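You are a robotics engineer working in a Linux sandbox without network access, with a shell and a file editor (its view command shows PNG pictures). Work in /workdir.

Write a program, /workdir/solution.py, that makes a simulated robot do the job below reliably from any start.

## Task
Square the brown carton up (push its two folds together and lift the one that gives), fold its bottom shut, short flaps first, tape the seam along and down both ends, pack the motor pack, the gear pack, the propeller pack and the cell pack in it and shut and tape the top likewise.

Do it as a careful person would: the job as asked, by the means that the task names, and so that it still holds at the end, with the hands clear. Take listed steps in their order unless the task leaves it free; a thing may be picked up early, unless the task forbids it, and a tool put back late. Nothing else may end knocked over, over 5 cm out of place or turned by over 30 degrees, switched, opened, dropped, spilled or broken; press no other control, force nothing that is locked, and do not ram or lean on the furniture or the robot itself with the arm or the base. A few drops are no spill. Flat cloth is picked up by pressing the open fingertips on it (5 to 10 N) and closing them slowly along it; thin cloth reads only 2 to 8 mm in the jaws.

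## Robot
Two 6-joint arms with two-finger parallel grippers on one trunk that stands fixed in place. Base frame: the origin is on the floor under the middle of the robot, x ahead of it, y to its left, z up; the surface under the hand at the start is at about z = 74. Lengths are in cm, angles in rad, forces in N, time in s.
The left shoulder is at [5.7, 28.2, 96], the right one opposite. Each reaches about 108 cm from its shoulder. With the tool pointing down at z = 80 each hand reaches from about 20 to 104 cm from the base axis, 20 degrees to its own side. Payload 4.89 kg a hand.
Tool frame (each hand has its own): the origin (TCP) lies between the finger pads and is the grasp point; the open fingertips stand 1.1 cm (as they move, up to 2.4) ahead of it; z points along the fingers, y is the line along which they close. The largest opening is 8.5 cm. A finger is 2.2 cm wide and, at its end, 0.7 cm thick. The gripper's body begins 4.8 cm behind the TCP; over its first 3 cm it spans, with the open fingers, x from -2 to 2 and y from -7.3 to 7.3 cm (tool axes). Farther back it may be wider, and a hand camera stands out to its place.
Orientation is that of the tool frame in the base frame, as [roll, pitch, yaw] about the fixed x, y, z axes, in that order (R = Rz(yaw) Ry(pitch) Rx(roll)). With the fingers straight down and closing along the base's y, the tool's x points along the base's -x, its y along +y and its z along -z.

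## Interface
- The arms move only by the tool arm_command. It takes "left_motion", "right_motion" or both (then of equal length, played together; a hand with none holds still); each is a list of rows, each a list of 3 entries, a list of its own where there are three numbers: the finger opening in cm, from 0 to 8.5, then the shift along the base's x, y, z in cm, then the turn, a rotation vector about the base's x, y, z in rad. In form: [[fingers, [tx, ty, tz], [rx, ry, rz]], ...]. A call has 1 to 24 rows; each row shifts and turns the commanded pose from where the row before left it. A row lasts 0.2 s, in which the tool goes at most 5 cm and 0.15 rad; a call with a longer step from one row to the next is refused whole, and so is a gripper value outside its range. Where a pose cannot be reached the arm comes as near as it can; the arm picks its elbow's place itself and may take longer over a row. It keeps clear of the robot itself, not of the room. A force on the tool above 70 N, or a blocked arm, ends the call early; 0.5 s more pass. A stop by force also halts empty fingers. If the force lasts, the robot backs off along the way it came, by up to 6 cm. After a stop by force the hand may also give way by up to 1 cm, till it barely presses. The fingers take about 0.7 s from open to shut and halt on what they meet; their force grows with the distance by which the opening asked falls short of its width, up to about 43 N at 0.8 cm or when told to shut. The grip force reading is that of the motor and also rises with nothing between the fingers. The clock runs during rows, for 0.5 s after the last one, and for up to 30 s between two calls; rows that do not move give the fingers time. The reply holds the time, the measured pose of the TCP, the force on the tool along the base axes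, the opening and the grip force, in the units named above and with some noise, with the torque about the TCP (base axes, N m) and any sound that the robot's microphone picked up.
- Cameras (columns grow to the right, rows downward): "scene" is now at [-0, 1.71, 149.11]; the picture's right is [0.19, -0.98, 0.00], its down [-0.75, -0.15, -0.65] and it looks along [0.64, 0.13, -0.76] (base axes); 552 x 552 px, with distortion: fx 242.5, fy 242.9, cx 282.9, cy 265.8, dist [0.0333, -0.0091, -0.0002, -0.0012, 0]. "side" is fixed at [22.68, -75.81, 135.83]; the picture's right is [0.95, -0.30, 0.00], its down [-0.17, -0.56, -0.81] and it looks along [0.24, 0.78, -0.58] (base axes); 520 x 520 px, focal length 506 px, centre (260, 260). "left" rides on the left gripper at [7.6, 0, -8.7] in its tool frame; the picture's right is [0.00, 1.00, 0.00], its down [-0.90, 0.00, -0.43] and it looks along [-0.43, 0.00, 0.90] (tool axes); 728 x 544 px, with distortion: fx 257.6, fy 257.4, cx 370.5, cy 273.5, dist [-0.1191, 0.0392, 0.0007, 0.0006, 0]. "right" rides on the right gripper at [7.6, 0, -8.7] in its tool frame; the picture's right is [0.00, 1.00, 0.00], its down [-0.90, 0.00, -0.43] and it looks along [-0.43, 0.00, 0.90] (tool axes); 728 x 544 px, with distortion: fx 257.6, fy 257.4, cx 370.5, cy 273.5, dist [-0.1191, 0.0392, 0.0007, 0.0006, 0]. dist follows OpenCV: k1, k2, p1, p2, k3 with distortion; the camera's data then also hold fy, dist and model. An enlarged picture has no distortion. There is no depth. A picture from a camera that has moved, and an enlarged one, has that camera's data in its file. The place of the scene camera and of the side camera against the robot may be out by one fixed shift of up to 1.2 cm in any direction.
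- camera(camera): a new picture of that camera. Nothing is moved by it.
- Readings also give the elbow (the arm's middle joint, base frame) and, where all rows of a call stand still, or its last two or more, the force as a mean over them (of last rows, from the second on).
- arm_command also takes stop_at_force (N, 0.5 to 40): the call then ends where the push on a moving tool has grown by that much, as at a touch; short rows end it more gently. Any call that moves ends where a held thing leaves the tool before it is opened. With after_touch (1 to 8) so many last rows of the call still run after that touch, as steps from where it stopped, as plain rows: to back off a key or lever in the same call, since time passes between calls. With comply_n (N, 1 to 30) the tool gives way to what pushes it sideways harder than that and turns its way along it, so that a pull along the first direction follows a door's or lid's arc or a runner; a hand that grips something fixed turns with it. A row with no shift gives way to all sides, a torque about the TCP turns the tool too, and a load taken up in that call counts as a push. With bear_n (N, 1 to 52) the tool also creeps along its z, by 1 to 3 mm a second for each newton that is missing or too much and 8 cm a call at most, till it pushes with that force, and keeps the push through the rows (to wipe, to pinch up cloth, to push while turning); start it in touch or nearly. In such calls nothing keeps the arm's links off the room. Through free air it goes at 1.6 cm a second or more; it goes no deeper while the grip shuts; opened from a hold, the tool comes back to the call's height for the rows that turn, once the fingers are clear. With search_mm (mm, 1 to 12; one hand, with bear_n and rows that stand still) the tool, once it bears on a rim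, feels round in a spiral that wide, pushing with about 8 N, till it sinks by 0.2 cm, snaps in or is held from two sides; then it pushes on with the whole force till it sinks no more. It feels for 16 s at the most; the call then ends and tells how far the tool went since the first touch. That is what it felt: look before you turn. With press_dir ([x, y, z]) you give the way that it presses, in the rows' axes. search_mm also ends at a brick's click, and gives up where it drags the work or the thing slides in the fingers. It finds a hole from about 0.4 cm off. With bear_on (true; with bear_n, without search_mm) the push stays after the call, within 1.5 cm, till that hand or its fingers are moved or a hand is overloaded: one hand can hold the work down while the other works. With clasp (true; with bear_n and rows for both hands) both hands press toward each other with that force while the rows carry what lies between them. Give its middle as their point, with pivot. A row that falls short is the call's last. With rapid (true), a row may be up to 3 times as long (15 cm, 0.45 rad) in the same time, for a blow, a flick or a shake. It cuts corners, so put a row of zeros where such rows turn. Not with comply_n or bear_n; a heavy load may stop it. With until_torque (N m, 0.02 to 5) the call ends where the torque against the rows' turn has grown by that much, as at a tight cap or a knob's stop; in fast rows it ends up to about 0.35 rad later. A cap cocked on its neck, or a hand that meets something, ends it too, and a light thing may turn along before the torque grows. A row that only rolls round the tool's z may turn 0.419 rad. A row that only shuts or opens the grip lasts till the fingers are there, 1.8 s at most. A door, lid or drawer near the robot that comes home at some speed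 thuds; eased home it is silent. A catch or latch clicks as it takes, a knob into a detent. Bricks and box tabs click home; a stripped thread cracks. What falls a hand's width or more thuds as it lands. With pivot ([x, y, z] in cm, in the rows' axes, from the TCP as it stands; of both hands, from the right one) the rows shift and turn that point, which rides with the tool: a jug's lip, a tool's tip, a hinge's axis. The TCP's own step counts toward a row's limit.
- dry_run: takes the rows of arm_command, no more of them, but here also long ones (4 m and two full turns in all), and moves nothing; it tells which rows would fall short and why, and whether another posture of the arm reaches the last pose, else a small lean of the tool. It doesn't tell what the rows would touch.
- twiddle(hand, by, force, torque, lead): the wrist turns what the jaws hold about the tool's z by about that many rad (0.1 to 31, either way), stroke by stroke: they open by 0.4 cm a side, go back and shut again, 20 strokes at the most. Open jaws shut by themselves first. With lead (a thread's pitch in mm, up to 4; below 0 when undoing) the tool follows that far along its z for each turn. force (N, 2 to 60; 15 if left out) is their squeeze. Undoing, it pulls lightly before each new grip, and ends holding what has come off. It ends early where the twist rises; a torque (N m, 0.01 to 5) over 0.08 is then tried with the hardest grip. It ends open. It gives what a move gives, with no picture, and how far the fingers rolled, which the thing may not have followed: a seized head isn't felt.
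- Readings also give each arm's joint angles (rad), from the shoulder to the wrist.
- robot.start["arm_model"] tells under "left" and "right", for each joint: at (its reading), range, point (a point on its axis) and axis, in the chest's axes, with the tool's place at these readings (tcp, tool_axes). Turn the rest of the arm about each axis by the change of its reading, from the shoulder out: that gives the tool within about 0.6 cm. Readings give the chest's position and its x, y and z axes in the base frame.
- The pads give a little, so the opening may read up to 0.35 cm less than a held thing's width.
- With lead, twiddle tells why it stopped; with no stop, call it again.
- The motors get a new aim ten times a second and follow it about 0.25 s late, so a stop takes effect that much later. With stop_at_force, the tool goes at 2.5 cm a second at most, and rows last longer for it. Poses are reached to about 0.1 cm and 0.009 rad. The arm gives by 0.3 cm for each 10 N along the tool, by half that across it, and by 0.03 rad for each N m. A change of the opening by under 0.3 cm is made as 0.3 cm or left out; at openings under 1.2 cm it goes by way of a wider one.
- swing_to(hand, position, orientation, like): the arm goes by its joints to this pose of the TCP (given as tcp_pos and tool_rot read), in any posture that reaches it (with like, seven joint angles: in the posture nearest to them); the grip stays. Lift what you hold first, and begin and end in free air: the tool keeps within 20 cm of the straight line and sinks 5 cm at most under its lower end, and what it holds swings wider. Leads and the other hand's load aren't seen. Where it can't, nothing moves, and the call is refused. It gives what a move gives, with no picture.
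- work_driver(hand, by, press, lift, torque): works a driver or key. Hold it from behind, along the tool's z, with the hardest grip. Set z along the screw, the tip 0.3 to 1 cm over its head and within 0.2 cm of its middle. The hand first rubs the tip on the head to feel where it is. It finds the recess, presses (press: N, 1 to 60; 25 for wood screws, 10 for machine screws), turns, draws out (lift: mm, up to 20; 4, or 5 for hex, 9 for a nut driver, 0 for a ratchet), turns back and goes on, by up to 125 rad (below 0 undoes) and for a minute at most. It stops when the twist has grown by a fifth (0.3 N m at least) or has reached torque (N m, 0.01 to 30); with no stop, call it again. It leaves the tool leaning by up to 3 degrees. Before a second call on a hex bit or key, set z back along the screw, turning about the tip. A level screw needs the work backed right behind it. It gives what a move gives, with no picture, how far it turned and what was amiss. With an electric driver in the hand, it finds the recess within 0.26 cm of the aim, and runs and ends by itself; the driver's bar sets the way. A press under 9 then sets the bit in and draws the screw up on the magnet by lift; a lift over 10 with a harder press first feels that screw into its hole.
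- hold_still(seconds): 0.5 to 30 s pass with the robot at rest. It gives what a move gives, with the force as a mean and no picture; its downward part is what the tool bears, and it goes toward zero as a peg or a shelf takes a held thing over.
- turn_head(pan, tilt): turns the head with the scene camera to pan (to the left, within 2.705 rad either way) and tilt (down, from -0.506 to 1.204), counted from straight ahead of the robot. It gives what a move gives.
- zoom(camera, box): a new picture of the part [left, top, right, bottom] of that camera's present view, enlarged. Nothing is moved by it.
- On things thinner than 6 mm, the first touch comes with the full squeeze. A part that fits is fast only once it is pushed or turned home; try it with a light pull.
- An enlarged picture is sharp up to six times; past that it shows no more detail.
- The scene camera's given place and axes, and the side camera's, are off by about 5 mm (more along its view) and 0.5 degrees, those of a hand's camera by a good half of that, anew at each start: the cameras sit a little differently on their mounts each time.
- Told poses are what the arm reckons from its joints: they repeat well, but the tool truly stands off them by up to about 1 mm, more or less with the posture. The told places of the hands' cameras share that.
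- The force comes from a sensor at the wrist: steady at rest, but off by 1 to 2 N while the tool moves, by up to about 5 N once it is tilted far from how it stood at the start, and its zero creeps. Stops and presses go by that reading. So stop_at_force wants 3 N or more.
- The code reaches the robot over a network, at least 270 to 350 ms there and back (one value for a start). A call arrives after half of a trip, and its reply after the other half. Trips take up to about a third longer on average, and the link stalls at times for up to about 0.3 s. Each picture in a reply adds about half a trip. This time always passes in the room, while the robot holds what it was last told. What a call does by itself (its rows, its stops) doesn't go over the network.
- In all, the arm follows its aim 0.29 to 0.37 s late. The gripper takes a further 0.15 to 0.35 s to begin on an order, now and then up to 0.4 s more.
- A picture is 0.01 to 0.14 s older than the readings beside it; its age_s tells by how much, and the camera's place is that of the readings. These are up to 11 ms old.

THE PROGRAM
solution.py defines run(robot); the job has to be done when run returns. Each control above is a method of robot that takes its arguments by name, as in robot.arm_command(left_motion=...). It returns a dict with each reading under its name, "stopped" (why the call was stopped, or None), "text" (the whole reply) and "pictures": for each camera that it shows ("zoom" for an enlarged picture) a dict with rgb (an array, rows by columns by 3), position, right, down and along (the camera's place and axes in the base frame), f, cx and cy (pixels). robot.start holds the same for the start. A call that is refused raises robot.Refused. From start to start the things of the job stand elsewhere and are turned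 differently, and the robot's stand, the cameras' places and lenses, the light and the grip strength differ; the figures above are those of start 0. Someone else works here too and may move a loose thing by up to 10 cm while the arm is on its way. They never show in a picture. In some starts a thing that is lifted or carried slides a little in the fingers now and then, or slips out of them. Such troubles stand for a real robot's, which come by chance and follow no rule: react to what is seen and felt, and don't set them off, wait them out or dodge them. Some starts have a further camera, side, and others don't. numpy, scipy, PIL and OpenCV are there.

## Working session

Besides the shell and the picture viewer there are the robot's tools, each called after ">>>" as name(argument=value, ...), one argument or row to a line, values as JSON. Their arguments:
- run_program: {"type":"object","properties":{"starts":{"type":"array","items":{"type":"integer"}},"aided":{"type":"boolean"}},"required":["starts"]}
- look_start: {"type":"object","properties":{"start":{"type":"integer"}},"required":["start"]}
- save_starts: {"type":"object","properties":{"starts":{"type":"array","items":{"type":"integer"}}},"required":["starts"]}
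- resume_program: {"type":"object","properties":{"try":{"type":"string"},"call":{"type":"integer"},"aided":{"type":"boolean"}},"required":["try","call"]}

Start 0 reads:
clock: 0.0
left_tcp_pos: [64.34, 27.23, 107.21]
left_tool_rot: [3.141, 0.002, -3.138]
left_wrist_force: [0.0, 0.0, 0.0]
left_wrist_torque: [0.0, 0.0, 0.0]
left_gripper_width: 8.51
left_gripper_force: 0.1
left_joint angles: [0.023, 0.236, 0.0, 1.489, 1.724, 1.571, 0.026]
left_elbow: [15.88, 41.09, 137.29]
right_tcp_pos: [51.22, -22.66, 101.98]
right_tool_rot: [-3.142, 0.0, -3.138]
right_wrist_force: [0.0, 0.0, 0.0]
right_wrist_torque: [0.0, 0.0, 0.0]
right_gripper_width: 8.51
right_gripper_force: 0.0
right_joint angles: [0.127, 0.002, 0.0, 1.887, 1.89, 1.571, 0.126]
right_elbow: [6.0, -41.31, 138.5]
chest position: [0.0, 0.01, 96.01]
chest axes: [[1.0, 0.0, 0.0], [0.0, 1.0, 0.0], [0.0, 0.0, 1.0]]
head pan, tilt: [0.195, 0.862]
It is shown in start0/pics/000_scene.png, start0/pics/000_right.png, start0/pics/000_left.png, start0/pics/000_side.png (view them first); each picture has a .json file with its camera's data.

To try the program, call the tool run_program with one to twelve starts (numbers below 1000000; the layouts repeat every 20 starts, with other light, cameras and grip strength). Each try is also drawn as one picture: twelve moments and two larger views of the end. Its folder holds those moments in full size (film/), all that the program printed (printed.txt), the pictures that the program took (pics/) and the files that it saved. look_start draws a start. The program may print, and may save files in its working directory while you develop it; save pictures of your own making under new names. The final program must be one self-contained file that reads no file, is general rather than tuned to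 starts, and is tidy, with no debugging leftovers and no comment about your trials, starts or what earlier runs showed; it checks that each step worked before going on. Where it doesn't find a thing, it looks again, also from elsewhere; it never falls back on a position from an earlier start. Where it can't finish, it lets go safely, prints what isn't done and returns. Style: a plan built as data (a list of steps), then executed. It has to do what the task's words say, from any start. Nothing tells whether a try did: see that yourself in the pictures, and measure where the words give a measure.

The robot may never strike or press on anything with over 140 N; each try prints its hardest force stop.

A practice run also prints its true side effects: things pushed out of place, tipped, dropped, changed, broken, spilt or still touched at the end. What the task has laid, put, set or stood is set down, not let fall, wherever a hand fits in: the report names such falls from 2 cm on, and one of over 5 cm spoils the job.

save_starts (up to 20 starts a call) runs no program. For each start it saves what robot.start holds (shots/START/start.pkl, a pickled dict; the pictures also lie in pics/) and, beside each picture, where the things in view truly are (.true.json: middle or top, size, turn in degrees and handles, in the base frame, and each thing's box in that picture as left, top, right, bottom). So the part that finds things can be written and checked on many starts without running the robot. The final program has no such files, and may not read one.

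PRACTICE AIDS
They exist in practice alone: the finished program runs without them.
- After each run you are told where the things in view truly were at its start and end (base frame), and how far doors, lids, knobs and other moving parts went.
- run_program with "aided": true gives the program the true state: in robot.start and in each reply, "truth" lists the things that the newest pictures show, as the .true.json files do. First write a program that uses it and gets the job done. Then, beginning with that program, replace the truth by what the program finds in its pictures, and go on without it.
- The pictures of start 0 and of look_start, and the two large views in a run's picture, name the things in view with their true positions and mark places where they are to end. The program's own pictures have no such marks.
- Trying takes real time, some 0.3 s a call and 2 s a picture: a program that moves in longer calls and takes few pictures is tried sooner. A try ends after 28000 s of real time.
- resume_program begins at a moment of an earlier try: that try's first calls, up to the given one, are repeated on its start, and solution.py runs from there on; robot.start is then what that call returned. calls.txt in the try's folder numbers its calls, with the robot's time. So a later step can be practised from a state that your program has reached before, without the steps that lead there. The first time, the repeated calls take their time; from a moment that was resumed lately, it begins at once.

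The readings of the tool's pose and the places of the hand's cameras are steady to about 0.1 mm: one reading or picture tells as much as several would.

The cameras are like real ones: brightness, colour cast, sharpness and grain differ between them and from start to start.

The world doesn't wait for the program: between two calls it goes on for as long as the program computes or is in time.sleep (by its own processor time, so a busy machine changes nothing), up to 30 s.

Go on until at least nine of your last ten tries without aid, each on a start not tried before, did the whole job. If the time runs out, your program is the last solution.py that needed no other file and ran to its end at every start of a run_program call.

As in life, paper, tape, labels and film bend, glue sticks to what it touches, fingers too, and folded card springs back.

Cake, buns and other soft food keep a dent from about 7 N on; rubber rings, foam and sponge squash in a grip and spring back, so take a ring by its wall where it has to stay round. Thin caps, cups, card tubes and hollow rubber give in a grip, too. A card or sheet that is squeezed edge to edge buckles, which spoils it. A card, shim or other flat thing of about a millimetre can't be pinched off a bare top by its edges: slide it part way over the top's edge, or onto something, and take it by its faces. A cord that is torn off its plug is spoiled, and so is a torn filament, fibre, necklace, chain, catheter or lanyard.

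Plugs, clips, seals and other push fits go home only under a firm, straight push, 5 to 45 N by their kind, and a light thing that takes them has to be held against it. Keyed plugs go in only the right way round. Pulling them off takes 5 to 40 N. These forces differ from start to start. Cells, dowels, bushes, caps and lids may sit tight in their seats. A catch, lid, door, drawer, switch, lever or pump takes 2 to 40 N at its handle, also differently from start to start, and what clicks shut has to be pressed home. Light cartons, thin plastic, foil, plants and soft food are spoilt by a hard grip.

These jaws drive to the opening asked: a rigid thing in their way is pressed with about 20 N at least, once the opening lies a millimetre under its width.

```bash
cd /workdir; ls -laR . | head -60; nproc; free -g; python3 -c "import numpy, scipy, cv2, PIL; print(numpy.__version__, scipy.__version__, cv2.__version__, PIL.__version__)"
```

```text
.:
total 16
drwxr-xr-x  4 agent agent 4096 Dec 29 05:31 .
drwxr-xr-x 22 root  root  4096 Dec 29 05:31 ..
drwxr-xr-x  2 agent agent 4096 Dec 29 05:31 pics
drwxr-xr-x  3 agent agent 4096 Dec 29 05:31 start0

./pics:
total 8
drwxr-xr-x 2 agent agent 4096 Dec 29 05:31 .
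drwxr-xr-x 4 agent agent 4096 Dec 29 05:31 ..

./start0:
total 12
drwxr-xr-x 3 agent agent 4096 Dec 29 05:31 .
drwxr-xr-x 4 agent agent 4096 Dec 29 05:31 ..
drwxr-xr-x 2 agent agent 4096 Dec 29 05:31 pics

./start0/pics:
total 1872
drwxr-xr-x 2 agent agent   4096 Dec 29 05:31 .
drwxr-xr-x 3 agent agent   4096 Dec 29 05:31 ..
-rw-r--r-- 1 agent agent    272 Jan  1  1970 000_left.json
-rw-r--r-- 1 agent agent 491862 Jan  1  1970 000_left.png
-rw-r--r-- 1 agent agent    273 Jan  1  1970 000_right.json
-rw-r--r-- 1 agent agent 526215 Jan  1  1970 000_right.png
-rw-r--r-- 1 agent agent    274 Jan  1  1970 000_scene.json
-rw-r--r-- 1 agent agent 423102 Jan  1  1970 000_scene.png
-rw-r--r-- 1 agent agent    196 Jan  1  1970 000_side.json
-rw-r--r-- 1 agent agent 440455 Jan  1  1970 000_side.png
2
               total        used        free      shared  buff/cache   available
Mem:               3           0           3           0           0           3
Swap:              0           0           0
2.3.5 1.16.1 4.12.0 12.3.0
```

View /workdir/start0/pics/000_scene.png

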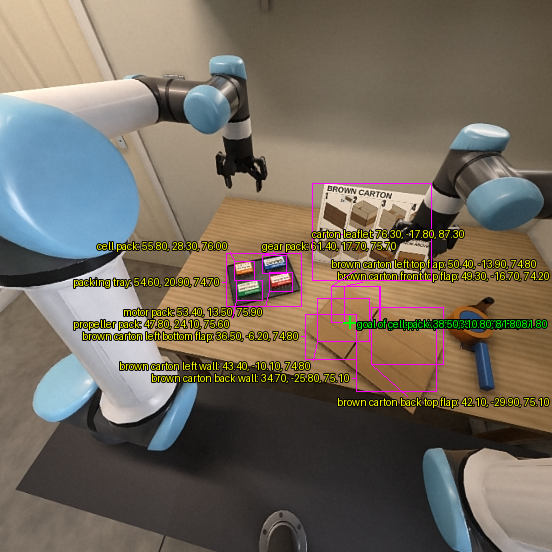

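View /workdir/start0/pics/000_right.png

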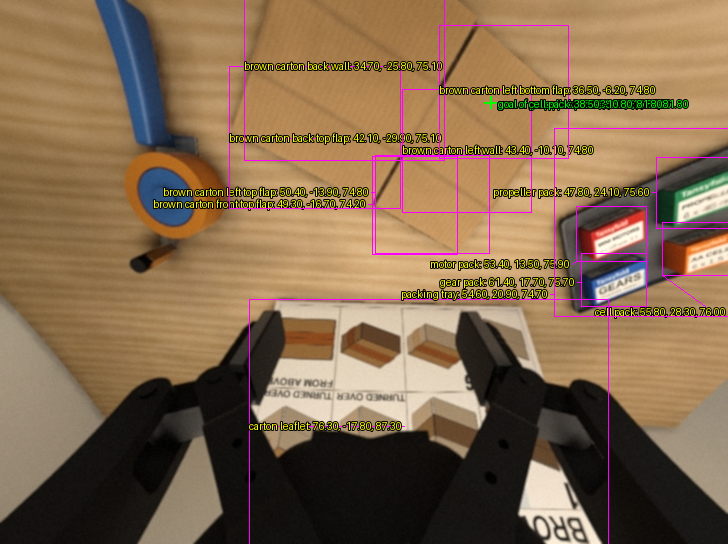

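View /workdir/start0/pics/000_left.png

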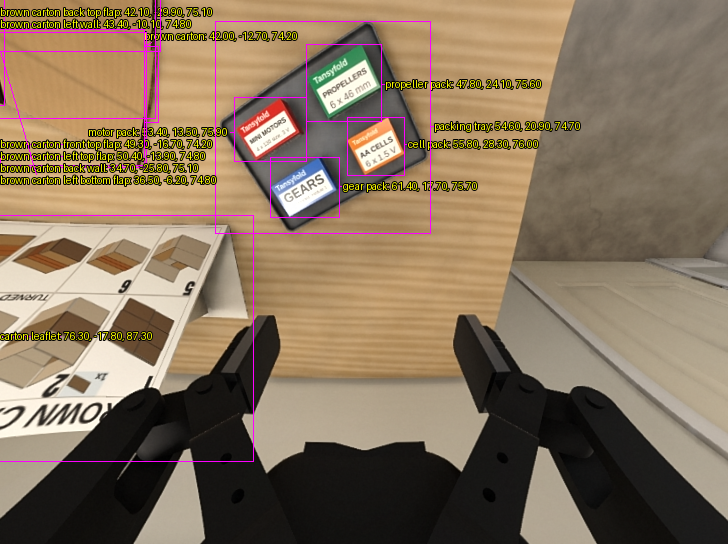

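View /workdir/start0/pics/000_side.png

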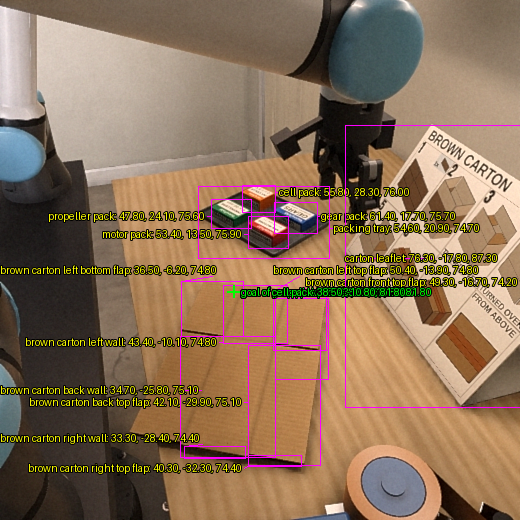

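>>> save_starts(
  starts=[0,1,2,3,4,5,6,7,8,9,10,11,12,13,14,15,16,17,18,19],
)

```text
shots/0: start.pkl, pics/000_scene.true.json, pics/000_right.true.json, pics/000_left.true.json, pics/000_side.true.json
shots/1: start.pkl, pics/000_scene.true.json, pics/000_right.true.json, pics/000_left.true.json, pics/000_side.true.json
shots/2: start.pkl, pics/000_scene.true.json, pics/000_right.true.json, pics/000_left.true.json, pics/000_side.true.json
shots/3: start.pkl, pics/000_scene.true.json, pics/000_right.true.json, pics/000_left.true.json, pics/000_side.true.json
shots/4: start.pkl, pics/000_scene.true.json, pics/000_right.true.json, pics/000_left.true.json, pics/000_side.true.json
shots/5: start.pkl, pics/000_scene.true.json, pics/000_right.true.json, pics/000_left.true.json, pics/000_side.true.json
shots/6: start.pkl, pics/000_scene.true.json, pics/000_right.true.json, pics/000_left.true.json, pics/000_side.true.json
shots/7: start.pkl, pics/000_scene.true.json, pics/000_right.true.json, pics/000_left.true.json, pics/000_side.true.json
shots/8: start.pkl, pics/000_scene.true.json, pics/000_right.true.json, pics/000_left.true.json, pics/000_side.true.json
shots/9: start.pkl, pics/000_scene.true.json, pics/000_right.true.json, pics/000_left.true.json, pics/000_side.true.json
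shots/10: start.pkl, pics/000_scene.true.json, pics/000_right.true.json, pics/000_left.true.json, pics/000_side.true.json
shots/11: start.pkl, pics/000_scene.true.json, pics/000_right.true.json, pics/000_left.true.json, pics/000_side.true.json
shots/12: start.pkl, pics/000_scene.true.json, pics/000_right.true.json, pics/000_left.true.json, pics/000_side.true.json
shots/13: start.pkl, pics/000_scene.true.json, pics/000_right.true.json, pics/000_left.true.json, pics/000_side.true.json
shots/14: start.pkl, pics/000_scene.true.json, pics/000_right.true.json, pics/000_left.true.json, pics/000_side.true.json
shots/15: start.pkl, pics/000_scene.true.json, pics/000_right.true.json, pics/000_left.true.json, pics/000_side.true.json
shots/16: start.pkl, pics/000_scene.true.json, pics/000_right.true.json, pics/000_left.true.json, pics/000_side.true.json
shots/17: start.pkl, pics/000_scene.true.json, pics/000_right.true.json, pics/000_left.true.json, pics/000_side.true.json
shots/18: start.pkl, pics/000_scene.true.json, pics/000_right.true.json, pics/000_left.true.json, pics/000_side.true.json
shots/19: start.pkl, pics/000_scene.true.json, pics/000_right.true.json, pics/000_left.true.json, pics/000_side.true.json
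```

```bash
cd /workdir; cat start0/pics/*.json; ls -R shots | head -40
```

```text
{"position": [56.59, 27.26, 115.95], "right": [-0.0048, 1.0, -0.0009], "down": [0.9022, 0.0047, 0.4313], "along": [0.4313, 0.0013, -0.9022], "f": 257.6, "cx": 370.5, "cy": 273.5, "fy": 257.4, "dist": [-0.1191, 0.0392, 0.0007, 0.0006, 0], "model": "radial", "age_s": 0.044}{"position": [43.61, -22.68, 110.68], "right": [-0.0051, 1.0, -0.0001], "down": [0.9027, 0.0048, 0.4301], "along": [0.4301, 0.0021, -0.9027], "f": 257.6, "cx": 370.5, "cy": 273.5, "fy": 257.4, "dist": [-0.1191, 0.0392, 0.0007, 0.0006, 0], "model": "radial", "age_s": 0.055}{"position": [-0.0, 1.71, 149.11], "right": [0.1946, -0.9809, 0.0], "down": [-0.7452, -0.1478, -0.6503], "along": [0.6379, 0.1265, -0.7597], "f": 242.5, "cx": 282.9, "cy": 265.8, "fy": 242.9, "dist": [0.0333, -0.0091, -0.0002, -0.0012, 0], "model": "radial", "age_s": 0.041}{"position": [22.68, -75.81, 135.83], "right": [0.9542, -0.2993, 0.0], "down": [-0.1743, -0.5556, -0.813], "along": [0.2433, 0.7757, -0.5823], "f": 506.2, "cx": 260.0, "cy": 260.0, "age_s": 0.028}shots:
0
1
10
11
12
13
14
15
16
17
18
19
2
3
4
5
6
7
8
9

shots/0:
pics
start.pkl

shots/0/pics:
000_left.json
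000_left.png
000_left.true.json
000_right.json
000_right.png
000_right.true.json
000_scene.json
000_scene.png
000_scene.true.json
000_side.json
000_side.png
000_side.true.json
```

```bash
cd /workdir; python3 -c "
import json,pickle
d=json.load(open('shots/0/pics/000_scene.true.json'))
print(type(d))
for t in (d if isinstance(d,list) else d.items()): print(t)
s=pickle.load(open('shots/0/start.pkl','rb'))
for k,v in s.items():
    if k!='pictures': print(k, repr(v)[:3000])
"; for c in left right side; do echo $c; cat shots/0/pics/000_$c.true.json; echo; done
```

```text
<class 'dict'>
('time_s', 0.0)
('things', [{'name': 'brown carton', 'centre': [42.0, -12.7, 74.2], 'size': [21.0, 9.1, 0.4], 'yaw': -119.0, 'tilt': 0, 'foot_top_z': [74.0, 74.3]}, {'name': 'motor pack', 'centre': [53.4, 13.5, 75.9], 'size': [7.5, 4.8, 3.0], 'yaw': 118.0, 'tilt': 0, 'foot_top_z': [74.4, 77.4], 'box': [269, 272, 292, 291]}, {'name': 'brown carton inside', 'top': [38.5, -10.8, 81.8], 'size': [19.8, 13.8], 'yaw': -119.0}, {'name': 'gear pack', 'centre': [61.4, 17.7, 75.7], 'size': [8.5, 5.2, 2.6], 'yaw': 118.0, 'tilt': 0, 'foot_top_z': [74.4, 77.0], 'box': [262, 255, 286, 273]}, {'name': 'propeller pack', 'centre': [47.8, 24.1, 75.6], 'size': [8.0, 5.5, 2.4], 'yaw': 118.0, 'tilt': 0, 'foot_top_z': [74.4, 76.8], 'box': [236, 280, 262, 300]}, {'name': 'cell pack', 'centre': [55.8, 28.3, 76.0], 'size': [6.2, 5.2, 3.2], 'yaw': 118.0, 'tilt': 0, 'foot_top_z': [74.4, 77.6], 'box': [234, 261, 254, 280]}, {'name': 'brown carton front top flap', 'centre': [49.3, -16.7, 74.2], 'handles': [[51.9, -18.2, 74.2]], 'moves': 'turns', 'axis': [-0.48, -0.87, 0.0], 'pivot': [46.0, -14.9, 74.2], 'now': 0.0, 'shut_open': [90.0, 0.0], 'box': [344, 286, 380, 322]}, {'name': 'brown carton left top flap', 'centre':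 [50.4, -13.9, 74.8], 'handles': [[53.0, -15.4, 74.8]], 'moves': 'turns', 'axis': [0.48, 0.87, -0.03], 'pivot': [47.1, -12.1, 74.8], 'now': 0.0, 'shut_open': [90.0, 0.0], 'box': [331, 286, 379, 322]}, {'name': 'brown carton back top flap', 'centre': [42.1, -29.9, 75.1], 'handles': [[44.7, -31.3, 75.1]], 'moves': 'turns', 'axis': [0.48, 0.87, 0.0], 'pivot': [38.7, -28.0, 75.1], 'now': 0.0, 'shut_open': [90.0, 0.0], 'box': [371, 307, 443, 364]}, {'name': 'brown carton left wall', 'centre': [43.4, -10.1, 74.8], 'moves': 'turns', 'axis': [-0.87, 0.48, 0.0], 'pivot': [39.8, -16.6, 74.9], 'now': 2.0, 'shut_open': [90.0, 0.0], 'box': [317, 298, 369, 341]}, {'name': 'brown carton right top flap', 'centre': [40.3, -32.3, 74.4], 'handles': [[42.9, -33.7, 74.4]], 'moves': 'turns', 'axis': [-0.48, -0.87, 0.03], 'pivot': [36.9, -30.5, 74.4], 'now': -0.0, 'shut_open': [90.0, 0.0]}, {'name': 'carton leaflet', 'centre': [76.3, -17.8, 87.3], 'size': [42.0, 19.3, 26.5], 'yaw': -92.0, 'tilt': 0, 'foot_top_z': [74.0, 100.5], 'box': [312, 183, 431, 280]}, {'name': 'brown carton back wall', 'centre': [34.7, -25.8, 75.1], 'moves': 'turns', 'axis': [-0.87, 0.48, 0.0], 'pivot': [29.6, -35.0, 74.9], 'now': 178.0, 'shut_open': [90.0, 0.0], 'box': [356, 322, 436, 391]}, {'name': 'brown carton right wall', 'centre': [33.3, -28.4, 74.4], 'moves': 'turns', 'axis': [-0.87, 0.48, 0.0], 'pivot': [36.9, -21.9, 74.3], 'now': 2.0, 'shut_open': [90.0, 0.0]}, {'name': 'packing tray', 'centre': [54.6, 20.9, 74.7], 'size': [19.0, 25.0, 1.4], 'yaw': 28.0, 'tilt': 0, 'foot_top_z': [74.0, 75.4], 'box': [226, 253, 301, 306]}, {'name': 'brown carton left bottom flap', 'centre': [36.5, -6.2, 74.8], 'handles': [[32.7, -6.8, 74.9]], 'moves': 'turns', 'axis': [-0.48, -0.87, 0.03], 'pivot': [39.8, -8.0, 74.8], 'now': 0.0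, 'shut_open': [90.0, 0.0], 'box': [305, 314, 356, 359]}])
stopped None
text 'clock: 0.0\nleft_tcp_pos: [64.34, 27.23, 107.21]\nleft_tool_rot: [3.141, 0.002, -3.138]\nleft_wrist_force: [0.0, 0.0, 0.0]\nleft_wrist_torque: [0.0, 0.0, 0.0]\nleft_gripper_width: 8.51\nleft_gripper_force: 0.1\nleft_joint angles: [0.023, 0.236, 0.0, 1.489, 1.724, 1.571, 0.026]\nleft_elbow: [15.88, 41.09, 137.29]\nright_tcp_pos: [51.22, -22.66, 101.98]\nright_tool_rot: [-3.142, 0.0, -3.138]\nright_wrist_force: [0.0, 0.0, 0.0]\nright_wrist_torque: [0.0, 0.0, 0.0]\nright_gripper_width: 8.51\nright_gripper_force: 0.0\nright_joint angles: [0.127, 0.002, 0.0, 1.887, 1.89, 1.571, 0.126]\nright_elbow: [6.0, -41.31, 138.5]\nchest position: [0.0, 0.01, 96.01]\nchest axes: [[1.0, 0.0, 0.0], [0.0, 1.0, 0.0], [0.0, 0.0, 1.0]]\nhead pan, tilt: [0.195, 0.862]'
clock 0.0
left_tcp_pos [64.34, 27.23, 107.21]
left_tool_rot [3.141, 0.002, -3.138]
left_wrist_force [0.0, 0.0, 0.0]
left_wrist_torque [0.0, 0.0, 0.0]
left_gripper_width 8.51
left_gripper_force 0.1
left_joint angles [0.023, 0.236, 0.0, 1.489, 1.724, 1.571, 0.026]
left_elbow [15.88, 41.09, 137.29]
right_tcp_pos [51.22, -22.66, 101.98]
right_tool_rot [-3.142, 0.0, -3.138]
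right_wrist_force [0.0, 0.0, 0.0]
right_wrist_torque [0.0, 0.0, 0.0]
right_gripper_width 8.51
right_gripper_force 0.0
right_joint angles [0.127, 0.002, 0.0, 1.887, 1.89, 1.571, 0.126]
right_elbow [6.0, -41.31, 138.5]
chest position [0.0, 0.01, 96.01]
chest axes [[1.0, 0.0, 0.0], [0.0, 1.0, 0.0], [0.0, 0.0, 1.0]]
head pan, tilt [0.195, 0.862]
arm_model {'left': {'at': [0.02321, 0.23492, 0.0, 1.48824, 1.72439, 1.5701, 0.02583], 'range': [[-2.96706, 2.96706], [-1.65806, 1.95477], [0.0, 0.0], [0.03491, 2.86234], [-1.15192, 4.76475], [-2.96706, 2.96706], [-3.05433, 3.05433]], 'point': [[6.0, 42.0, 0.0], [5.68, 28.2, 0.0], [5.68, 28.2, 0.0], [15.87, 41.07, 41.33], [54.61, 40.17, 35.39], [54.31, 27.48, 35.39], [64.32, 27.24, 25.4]], 'axis': [[0.0, 0.0, -1.0], [0.0231, 0.9997, 0.0], [0.0, 0.0, 0.0], [0.0231, 0.9997, 0.0], [-0.0231, -0.9997, 0.0], [0.9997, -0.0231, 0.0014], [-0.0013, 0.0008, 1.0]], 'slides': [False, False, False, False, False, False, False], 'tcp': [64.34, 27.23, 11.2], 'tool_axes': [[-1.0, -0.0027, -0.0013], [-0.0027, 1.0, -0.0008], [0.0013, -0.0008, -1.0]]}, 'right': {'at': [0.12793, 0.00244, 0.0, 1.88757, 1.89002, 1.5708, 0.12497], 'range': [[-2.96706, 2.96706], [-1.65806, 1.95477], [0.0, 0.0], [0.03491, 2.86234], [-1.15192, 4.76475], [-2.96706, 2.96706], [-3.05433, 3.05433]], 'point': [[6.0, -42.0, 0.0], [4.24, -28.31, 0.0], [4.24, -28.31, 0.0], [6.02, -41.29, 42.5], [42.93, -36.54, 30.2], [41.31, -23.95, 30.2], [51.23, -22.67, 20.2]], 'axis': [[0.0, 0.0, 1.0], [-0.1276, 0.9918, 0.0], [0.0, 0.0, 0.0], [-0.1276, 0.9918, 0.0], [0.1276, -0.9918, 0.0], [-0.9918, -0.1276, 0.0001], [-0.0001, 0.0, -1.0]], 'slides': [False, False, False, False, False, False, False], 'tcp': [51.23, -22.67, 5.99], 'tool_axes': [[-1.0, -0.0029, 0.0001], [-0.0029, 1.0, 0.0], [-0.0001, 0.0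, -1.0]]}}
left
{"time_s": 0.0, "things": [{"name": "brown carton", "centre": [42.0, -12.7, 74.2], "size": [21.0, 9.1, 0.4], "yaw": -119.0, "tilt": 0, "foot_top_z": [74.0, 74.3], "box": [144, 46, 158, 122]}, {"name": "motor pack", "centre": [53.4, 13.5, 75.9], "size": [7.5, 4.8, 3.0], "yaw": 118.0, "tilt": 0, "foot_top_z": [74.4, 77.4], "box": [234, 97, 306, 161]}, {"name": "brown carton inside", "top": [38.5, -10.8, 81.8], "size": [19.8, 13.8], "yaw": -119.0}, {"name": "gear pack", "centre": [61.4, 17.7, 75.7], "size": [8.5, 5.2, 2.6], "yaw": 118.0, "tilt": 0, "foot_top_z": [74.4, 77.0], "box": [270, 157, 339, 217]}, {"name": "propeller pack", "centre": [47.8, 24.1, 75.6], "size": [8.0, 5.5, 2.4], "yaw": 118.0, "tilt": 0, "foot_top_z": [74.4, 76.8], "box": [306, 44, 381, 121]}, {"name": "cell pack", "centre": [55.8, 28.3, 76.0], "size": [6.2, 5.2, 3.2], "yaw": 118.0, "tilt": 0, "foot_top_z": [74.4, 77.6], "box": [347, 117, 404, 175]}, {"name": "brown carton front top flap", "centre": [49.3, -16.7, 74.2], "handles": [[51.9, -18.2, 74.2]], "moves": "turns", "axis": [-0.48, -0.87, 0.0], "pivot": [46.0, -14.9, 74.2], "now": 0.0, "shut_open": [90.0, 0.0], "box": [-20, 32, 146, 167]}, {"name": "brown carton left top flap", "centre": [50.4, -13.9, 74.8], "handles": [[53.0, -15.4, 74.8]], "moves": "turns", "axis": [0.48, 0.87, -0.03], "pivot": [47.1, -12.1, 74.8], "now": 0.0, "shut_open": [90.0, 0.0], "box": [-17, 29, 144, 165]}, {"name": "brown carton back top flap", "centre": [42.1, -29.9, 75.1], "handles": [[44.7, -31.3, 75.1]], "moves": "turns", "axis": [0.48, 0.87, 0.0], "pivot": [38.7, -28.0, 75.1], "now": 0.0, "shut_open": [90.0, 0.0], "box": [-202, -75, 4, 105]}, {"name": "brown carton left wall", "centre": [43.4, -10.1, 74.8], "moves": "turns", "axis": [-0.87, 0.48, 0.0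], "pivot": [39.8, -16.6, 74.9], "now": 2.0, "shut_open": [90.0, 0.0], "box": [-84, -113, 155, 118]}, {"name": "brown carton right top flap", "centre": [40.3, -32.3, 74.4], "handles": [[42.9, -33.7, 74.4]], "moves": "turns", "axis": [-0.48, -0.87, 0.03], "pivot": [36.9, -30.5, 74.4], "now": -0.0, "shut_open": [90.0, 0.0]}, {"name": "carton leaflet", "centre": [76.3, -17.8, 87.3], "size": [42.0, 19.3, 26.5], "yaw": -92.0, "tilt": 0, "foot_top_z": [74.0, 100.5], "box": [-133, 215, 253, 461]}, {"name": "brown carton back wall", "centre": [34.7, -25.8, 75.1], "moves": "turns", "axis": [-0.87, 0.48, 0.0], "pivot": [29.6, -35.0, 74.9], "now": 178.0, "shut_open": [90.0, 0.0], "box": [-271, -204, -15, 33]}, {"name": "brown carton right wall", "centre": [33.3, -28.4, 74.4], "moves": "turns", "axis": [-0.87, 0.48, 0.0], "pivot": [36.9, -21.9, 74.3], "now": 2.0, "shut_open": [90.0, 0.0]}, {"name": "packing tray", "centre": [54.6, 20.9, 74.7], "size": [19.0, 25.0, 1.4], "yaw": 28.0, "tilt": 0, "foot_top_z": [74.0, 75.4], "box": [215, 21, 430, 233]}, {"name": "brown carton left bottom flap", "centre": [36.5, -6.2, 74.8], "handles": [[32.7, -6.8, 74.9]], "moves": "turns", "axis": [-0.48, -0.87, 0.03], "pivot": [39.8, -8.0, 74.8], "now": 0.0, "shut_open": [90.0, 0.0], "box": [-87, -129, 160, 51]}]}
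right
{"time_s": 0.0, "things": [{"name": "brown carton", "centre": [42.0, -12.7, 74.2], "size": [21.0, 9.1, 0.4], "yaw": -119.0, "tilt": 0, "foot_top_z": [74.0, 74.3]}, {"name": "motor pack", "centre": [53.4, 13.5, 75.9], "size": [7.5, 4.8, 3.0], "yaw": 118.0, "tilt": 0, "foot_top_z": [74.4, 77.4], "box": [576, 206, 646, 261]}, {"name": "brown carton inside", "top": [38.5, -10.8, 81.8], "size": [19.8, 13.8], "yaw": -119.0}, {"name": "gear pack", "centre": [61.4, 17.7, 75.7], "size": [8.5, 5.2, 2.6], "yaw": 118.0, "tilt": 0, "foot_top_z": [74.4, 77.0], "box": [581, 253, 646, 306]}, {"name": "propeller pack", "centre": [47.8, 24.1, 75.6], "size": [8.0, 5.5, 2.4], "yaw": 118.0, "tilt": 0, "foot_top_z": [74.4, 76.8], "box": [656, 157, 769, 228]}, {"name": "cell pack", "centre": [55.8, 28.3, 76.0], "size": [6.2, 5.2, 3.2], "yaw": 118.0, "tilt": 0, "foot_top_z": [74.4, 77.6], "box": [662, 222, 749, 275]}, {"name": "brown carton front top flap", "centre": [49.3, -16.7, 74.2], "handles": [[51.9, -18.2, 74.2]], "moves": "turns", "axis": [-0.48, -0.87, 0.0], "pivot": [46.0, -14.9, 74.2], "now": 0.0, "shut_open": [90.0, 0.0], "box": [372, 156, 457, 254]}, {"name": "brown carton left top flap", "centre": [50.4, -13.9, 74.8], "handles": [[53.0, -15.4, 74.8]], "moves": "turns", "axis": [0.48, 0.87, -0.03], "pivot": [47.1, -12.1, 74.8], "now": 0.0, "shut_open": [90.0, 0.0], "box": [375, 155, 489, 253]}, {"name": "brown carton back top flap", "centre": [42.1, -29.9, 75.1], "handles": [[44.7, -31.3, 75.1]], "moves": "turns", "axis": [0.48, 0.87, 0.0], "pivot": [38.7, -28.0, 75.1], "now": 0.0, "shut_open": [90.0, 0.0], "box": [229, 66, 400, 208]}, {"name": "brown carton left wall", "centre": [43.4, -10.1, 74.8], "moves": "turns", "axis": [-0.87, 0.48, 0.0], "pivot": [39.8, -16.6, 74.9],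 "now": 2.0, "shut_open": [90.0, 0.0], "box": [402, 89, 531, 212]}, {"name": "brown carton right top flap", "centre": [40.3, -32.3, 74.4], "handles": [[42.9, -33.7, 74.4]], "moves": "turns", "axis": [-0.48, -0.87, 0.03], "pivot": [36.9, -30.5, 74.4], "now": -0.0, "shut_open": [90.0, 0.0]}, {"name": "carton leaflet", "centre": [76.3, -17.8, 87.3], "size": [42.0, 19.3, 26.5], "yaw": -92.0, "tilt": 0, "foot_top_z": [74.0, 100.5], "box": [249, 299, 608, 557]}, {"name": "brown carton back wall", "centre": [34.7, -25.8, 75.1], "moves": "turns", "axis": [-0.87, 0.48, 0.0], "pivot": [29.6, -35.0, 74.9], "now": 178.0, "shut_open": [90.0, 0.0], "box": [244, -30, 444, 160]}, {"name": "brown carton right wall", "centre": [33.3, -28.4, 74.4], "moves": "turns", "axis": [-0.87, 0.48, 0.0], "pivot": [36.9, -21.9, 74.3], "now": 2.0, "shut_open": [90.0, 0.0]}, {"name": "packing tray", "centre": [54.6, 20.9, 74.7], "size": [19.0, 25.0, 1.4], "yaw": 28.0, "tilt": 0, "foot_top_z": [74.0, 75.4], "box": [554, 128, 788, 316]}, {"name": "brown carton left bottom flap", "centre": [36.5, -6.2, 74.8], "handles": [[32.7, -6.8, 74.9]], "moves": "turns", "axis": [-0.48, -0.87, 0.03], "pivot": [39.8, -8.0, 74.8], "now": 0.0, "shut_open": [90.0, 0.0], "box": [439, 25, 568, 158]}]}
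side
{"time_s": 0.0, "things": [{"name": "brown carton", "centre": [42.0, -12.7, 74.2], "size": [21.0, 9.1, 0.4], "yaw": -119.0, "tilt": 0, "foot_top_z": [74.0, 74.3]}, {"name": "motor pack", "centre": [53.4, 13.5, 75.9], "size": [7.5, 4.8, 3.0], "yaw": 118.0, "tilt": 0, "foot_top_z": [74.4, 77.4], "box": [248, 216, 288, 248]}, {"name": "brown carton inside", "top": [38.5, -10.8, 81.8], "size": [19.8, 13.8], "yaw": -119.0}, {"name": "gear pack", "centre": [61.4, 17.7, 75.7], "size": [8.5, 5.2, 2.6], "yaw": 118.0, "tilt": 0, "foot_top_z": [74.4, 77.0], "box": [274, 202, 317, 233]}, {"name": "propeller pack", "centre": [47.8, 24.1, 75.6], "size": [8.0, 5.5, 2.4], "yaw": 118.0, "tilt": 0, "foot_top_z": [74.4, 76.8], "box": [211, 199, 251, 228]}, {"name": "cell pack", "centre": [55.8, 28.3, 76.0], "size": [6.2, 5.2, 3.2], "yaw": 118.0, "tilt": 0, "foot_top_z": [74.4, 77.6], "box": [242, 185, 275, 212]}, {"name": "brown carton front top flap", "centre": [49.3, -16.7, 74.2], "handles": [[51.9, -18.2, 74.2]], "moves": "turns", "axis": [-0.48, -0.87, 0.0], "pivot": [46.0, -14.9, 74.2], "now": 0.0, "shut_open": [90.0, 0.0], "box": [275, 298, 328, 379]}, {"name": "brown carton left top flap", "centre": [50.4, -13.9, 74.8], "handles": [[53.0, -15.4, 74.8]], "moves": "turns", "axis": [0.48, 0.87, -0.03], "pivot": [47.1, -12.1, 74.8], "now": 0.0, "shut_open": [90.0, 0.0], "box": [273, 291, 326, 350]}, {"name": "brown carton back top flap", "centre": [42.1, -29.9, 75.1], "handles": [[44.7, -31.3, 75.1]], "moves": "turns", "axis": [0.48, 0.87, 0.0], "pivot": [38.7, -28.0, 75.1], "now": 0.0, "shut_open": [90.0, 0.0], "box": [248, 345, 320, 465]}, {"name": "brown carton left wall", "centre": [43.4, -10.1, 74.8], "moves": "turns", "axis": [-0.87, 0.48, 0.0], "pivot": [39.8, -16.6, 74.9],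 "now": 2.0, "shut_open": [90.0, 0.0], "box": [223, 285, 287, 343]}, {"name": "brown carton right top flap", "centre": [40.3, -32.3, 74.4], "handles": [[42.9, -33.7, 74.4]], "moves": "turns", "axis": [-0.48, -0.87, 0.03], "pivot": [36.9, -30.5, 74.4], "now": -0.0, "shut_open": [90.0, 0.0], "box": [248, 455, 301, 466]}, {"name": "carton leaflet", "centre": [76.3, -17.8, 87.3], "size": [42.0, 19.3, 26.5], "yaw": -92.0, "tilt": 0, "foot_top_z": [74.0, 100.5], "box": [345, 125, 520, 407]}, {"name": "brown carton back wall", "centre": [34.7, -25.8, 75.1], "moves": "turns", "axis": [-0.87, 0.48, 0.0], "pivot": [29.6, -35.0, 74.9], "now": 178.0, "shut_open": [90.0, 0.0], "box": [180, 336, 275, 457]}, {"name": "brown carton right wall", "centre": [33.3, -28.4, 74.4], "moves": "turns", "axis": [-0.87, 0.48, 0.0], "pivot": [36.9, -21.9, 74.3], "now": 2.0, "shut_open": [90.0, 0.0], "box": [184, 446, 245, 458]}, {"name": "packing tray", "centre": [54.6, 20.9, 74.7], "size": [19.0, 25.0, 1.4], "yaw": 28.0, "tilt": 0, "foot_top_z": [74.0, 75.4], "box": [198, 186, 329, 258]}, {"name": "brown carton left bottom flap", "centre": [36.5, -6.2, 74.8], "handles": [[32.7, -6.8, 74.9]], "moves": "turns", "axis": [-0.48, -0.87, 0.03], "pivot": [39.8, -8.0, 74.8], "now": 0.0, "shut_open": [90.0, 0.0], "box": [181, 281, 243, 336]}]}
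```

```bash
cd /workdir; python3 -c "
from PIL import Image
W=552
for part in range(2):
    im=Image.new('RGB',(4*420,3*330))
    for i in range(10):
        k=part*10+i
        a=Image.open(f'shots/{k}/pics/000_scene.png').crop((132,130,552,460))
        im.paste(a,((i%4)*420,(i//4)*330))
    im.save(f'pics/all{part}.png')
"
```

```text
(no output)
```

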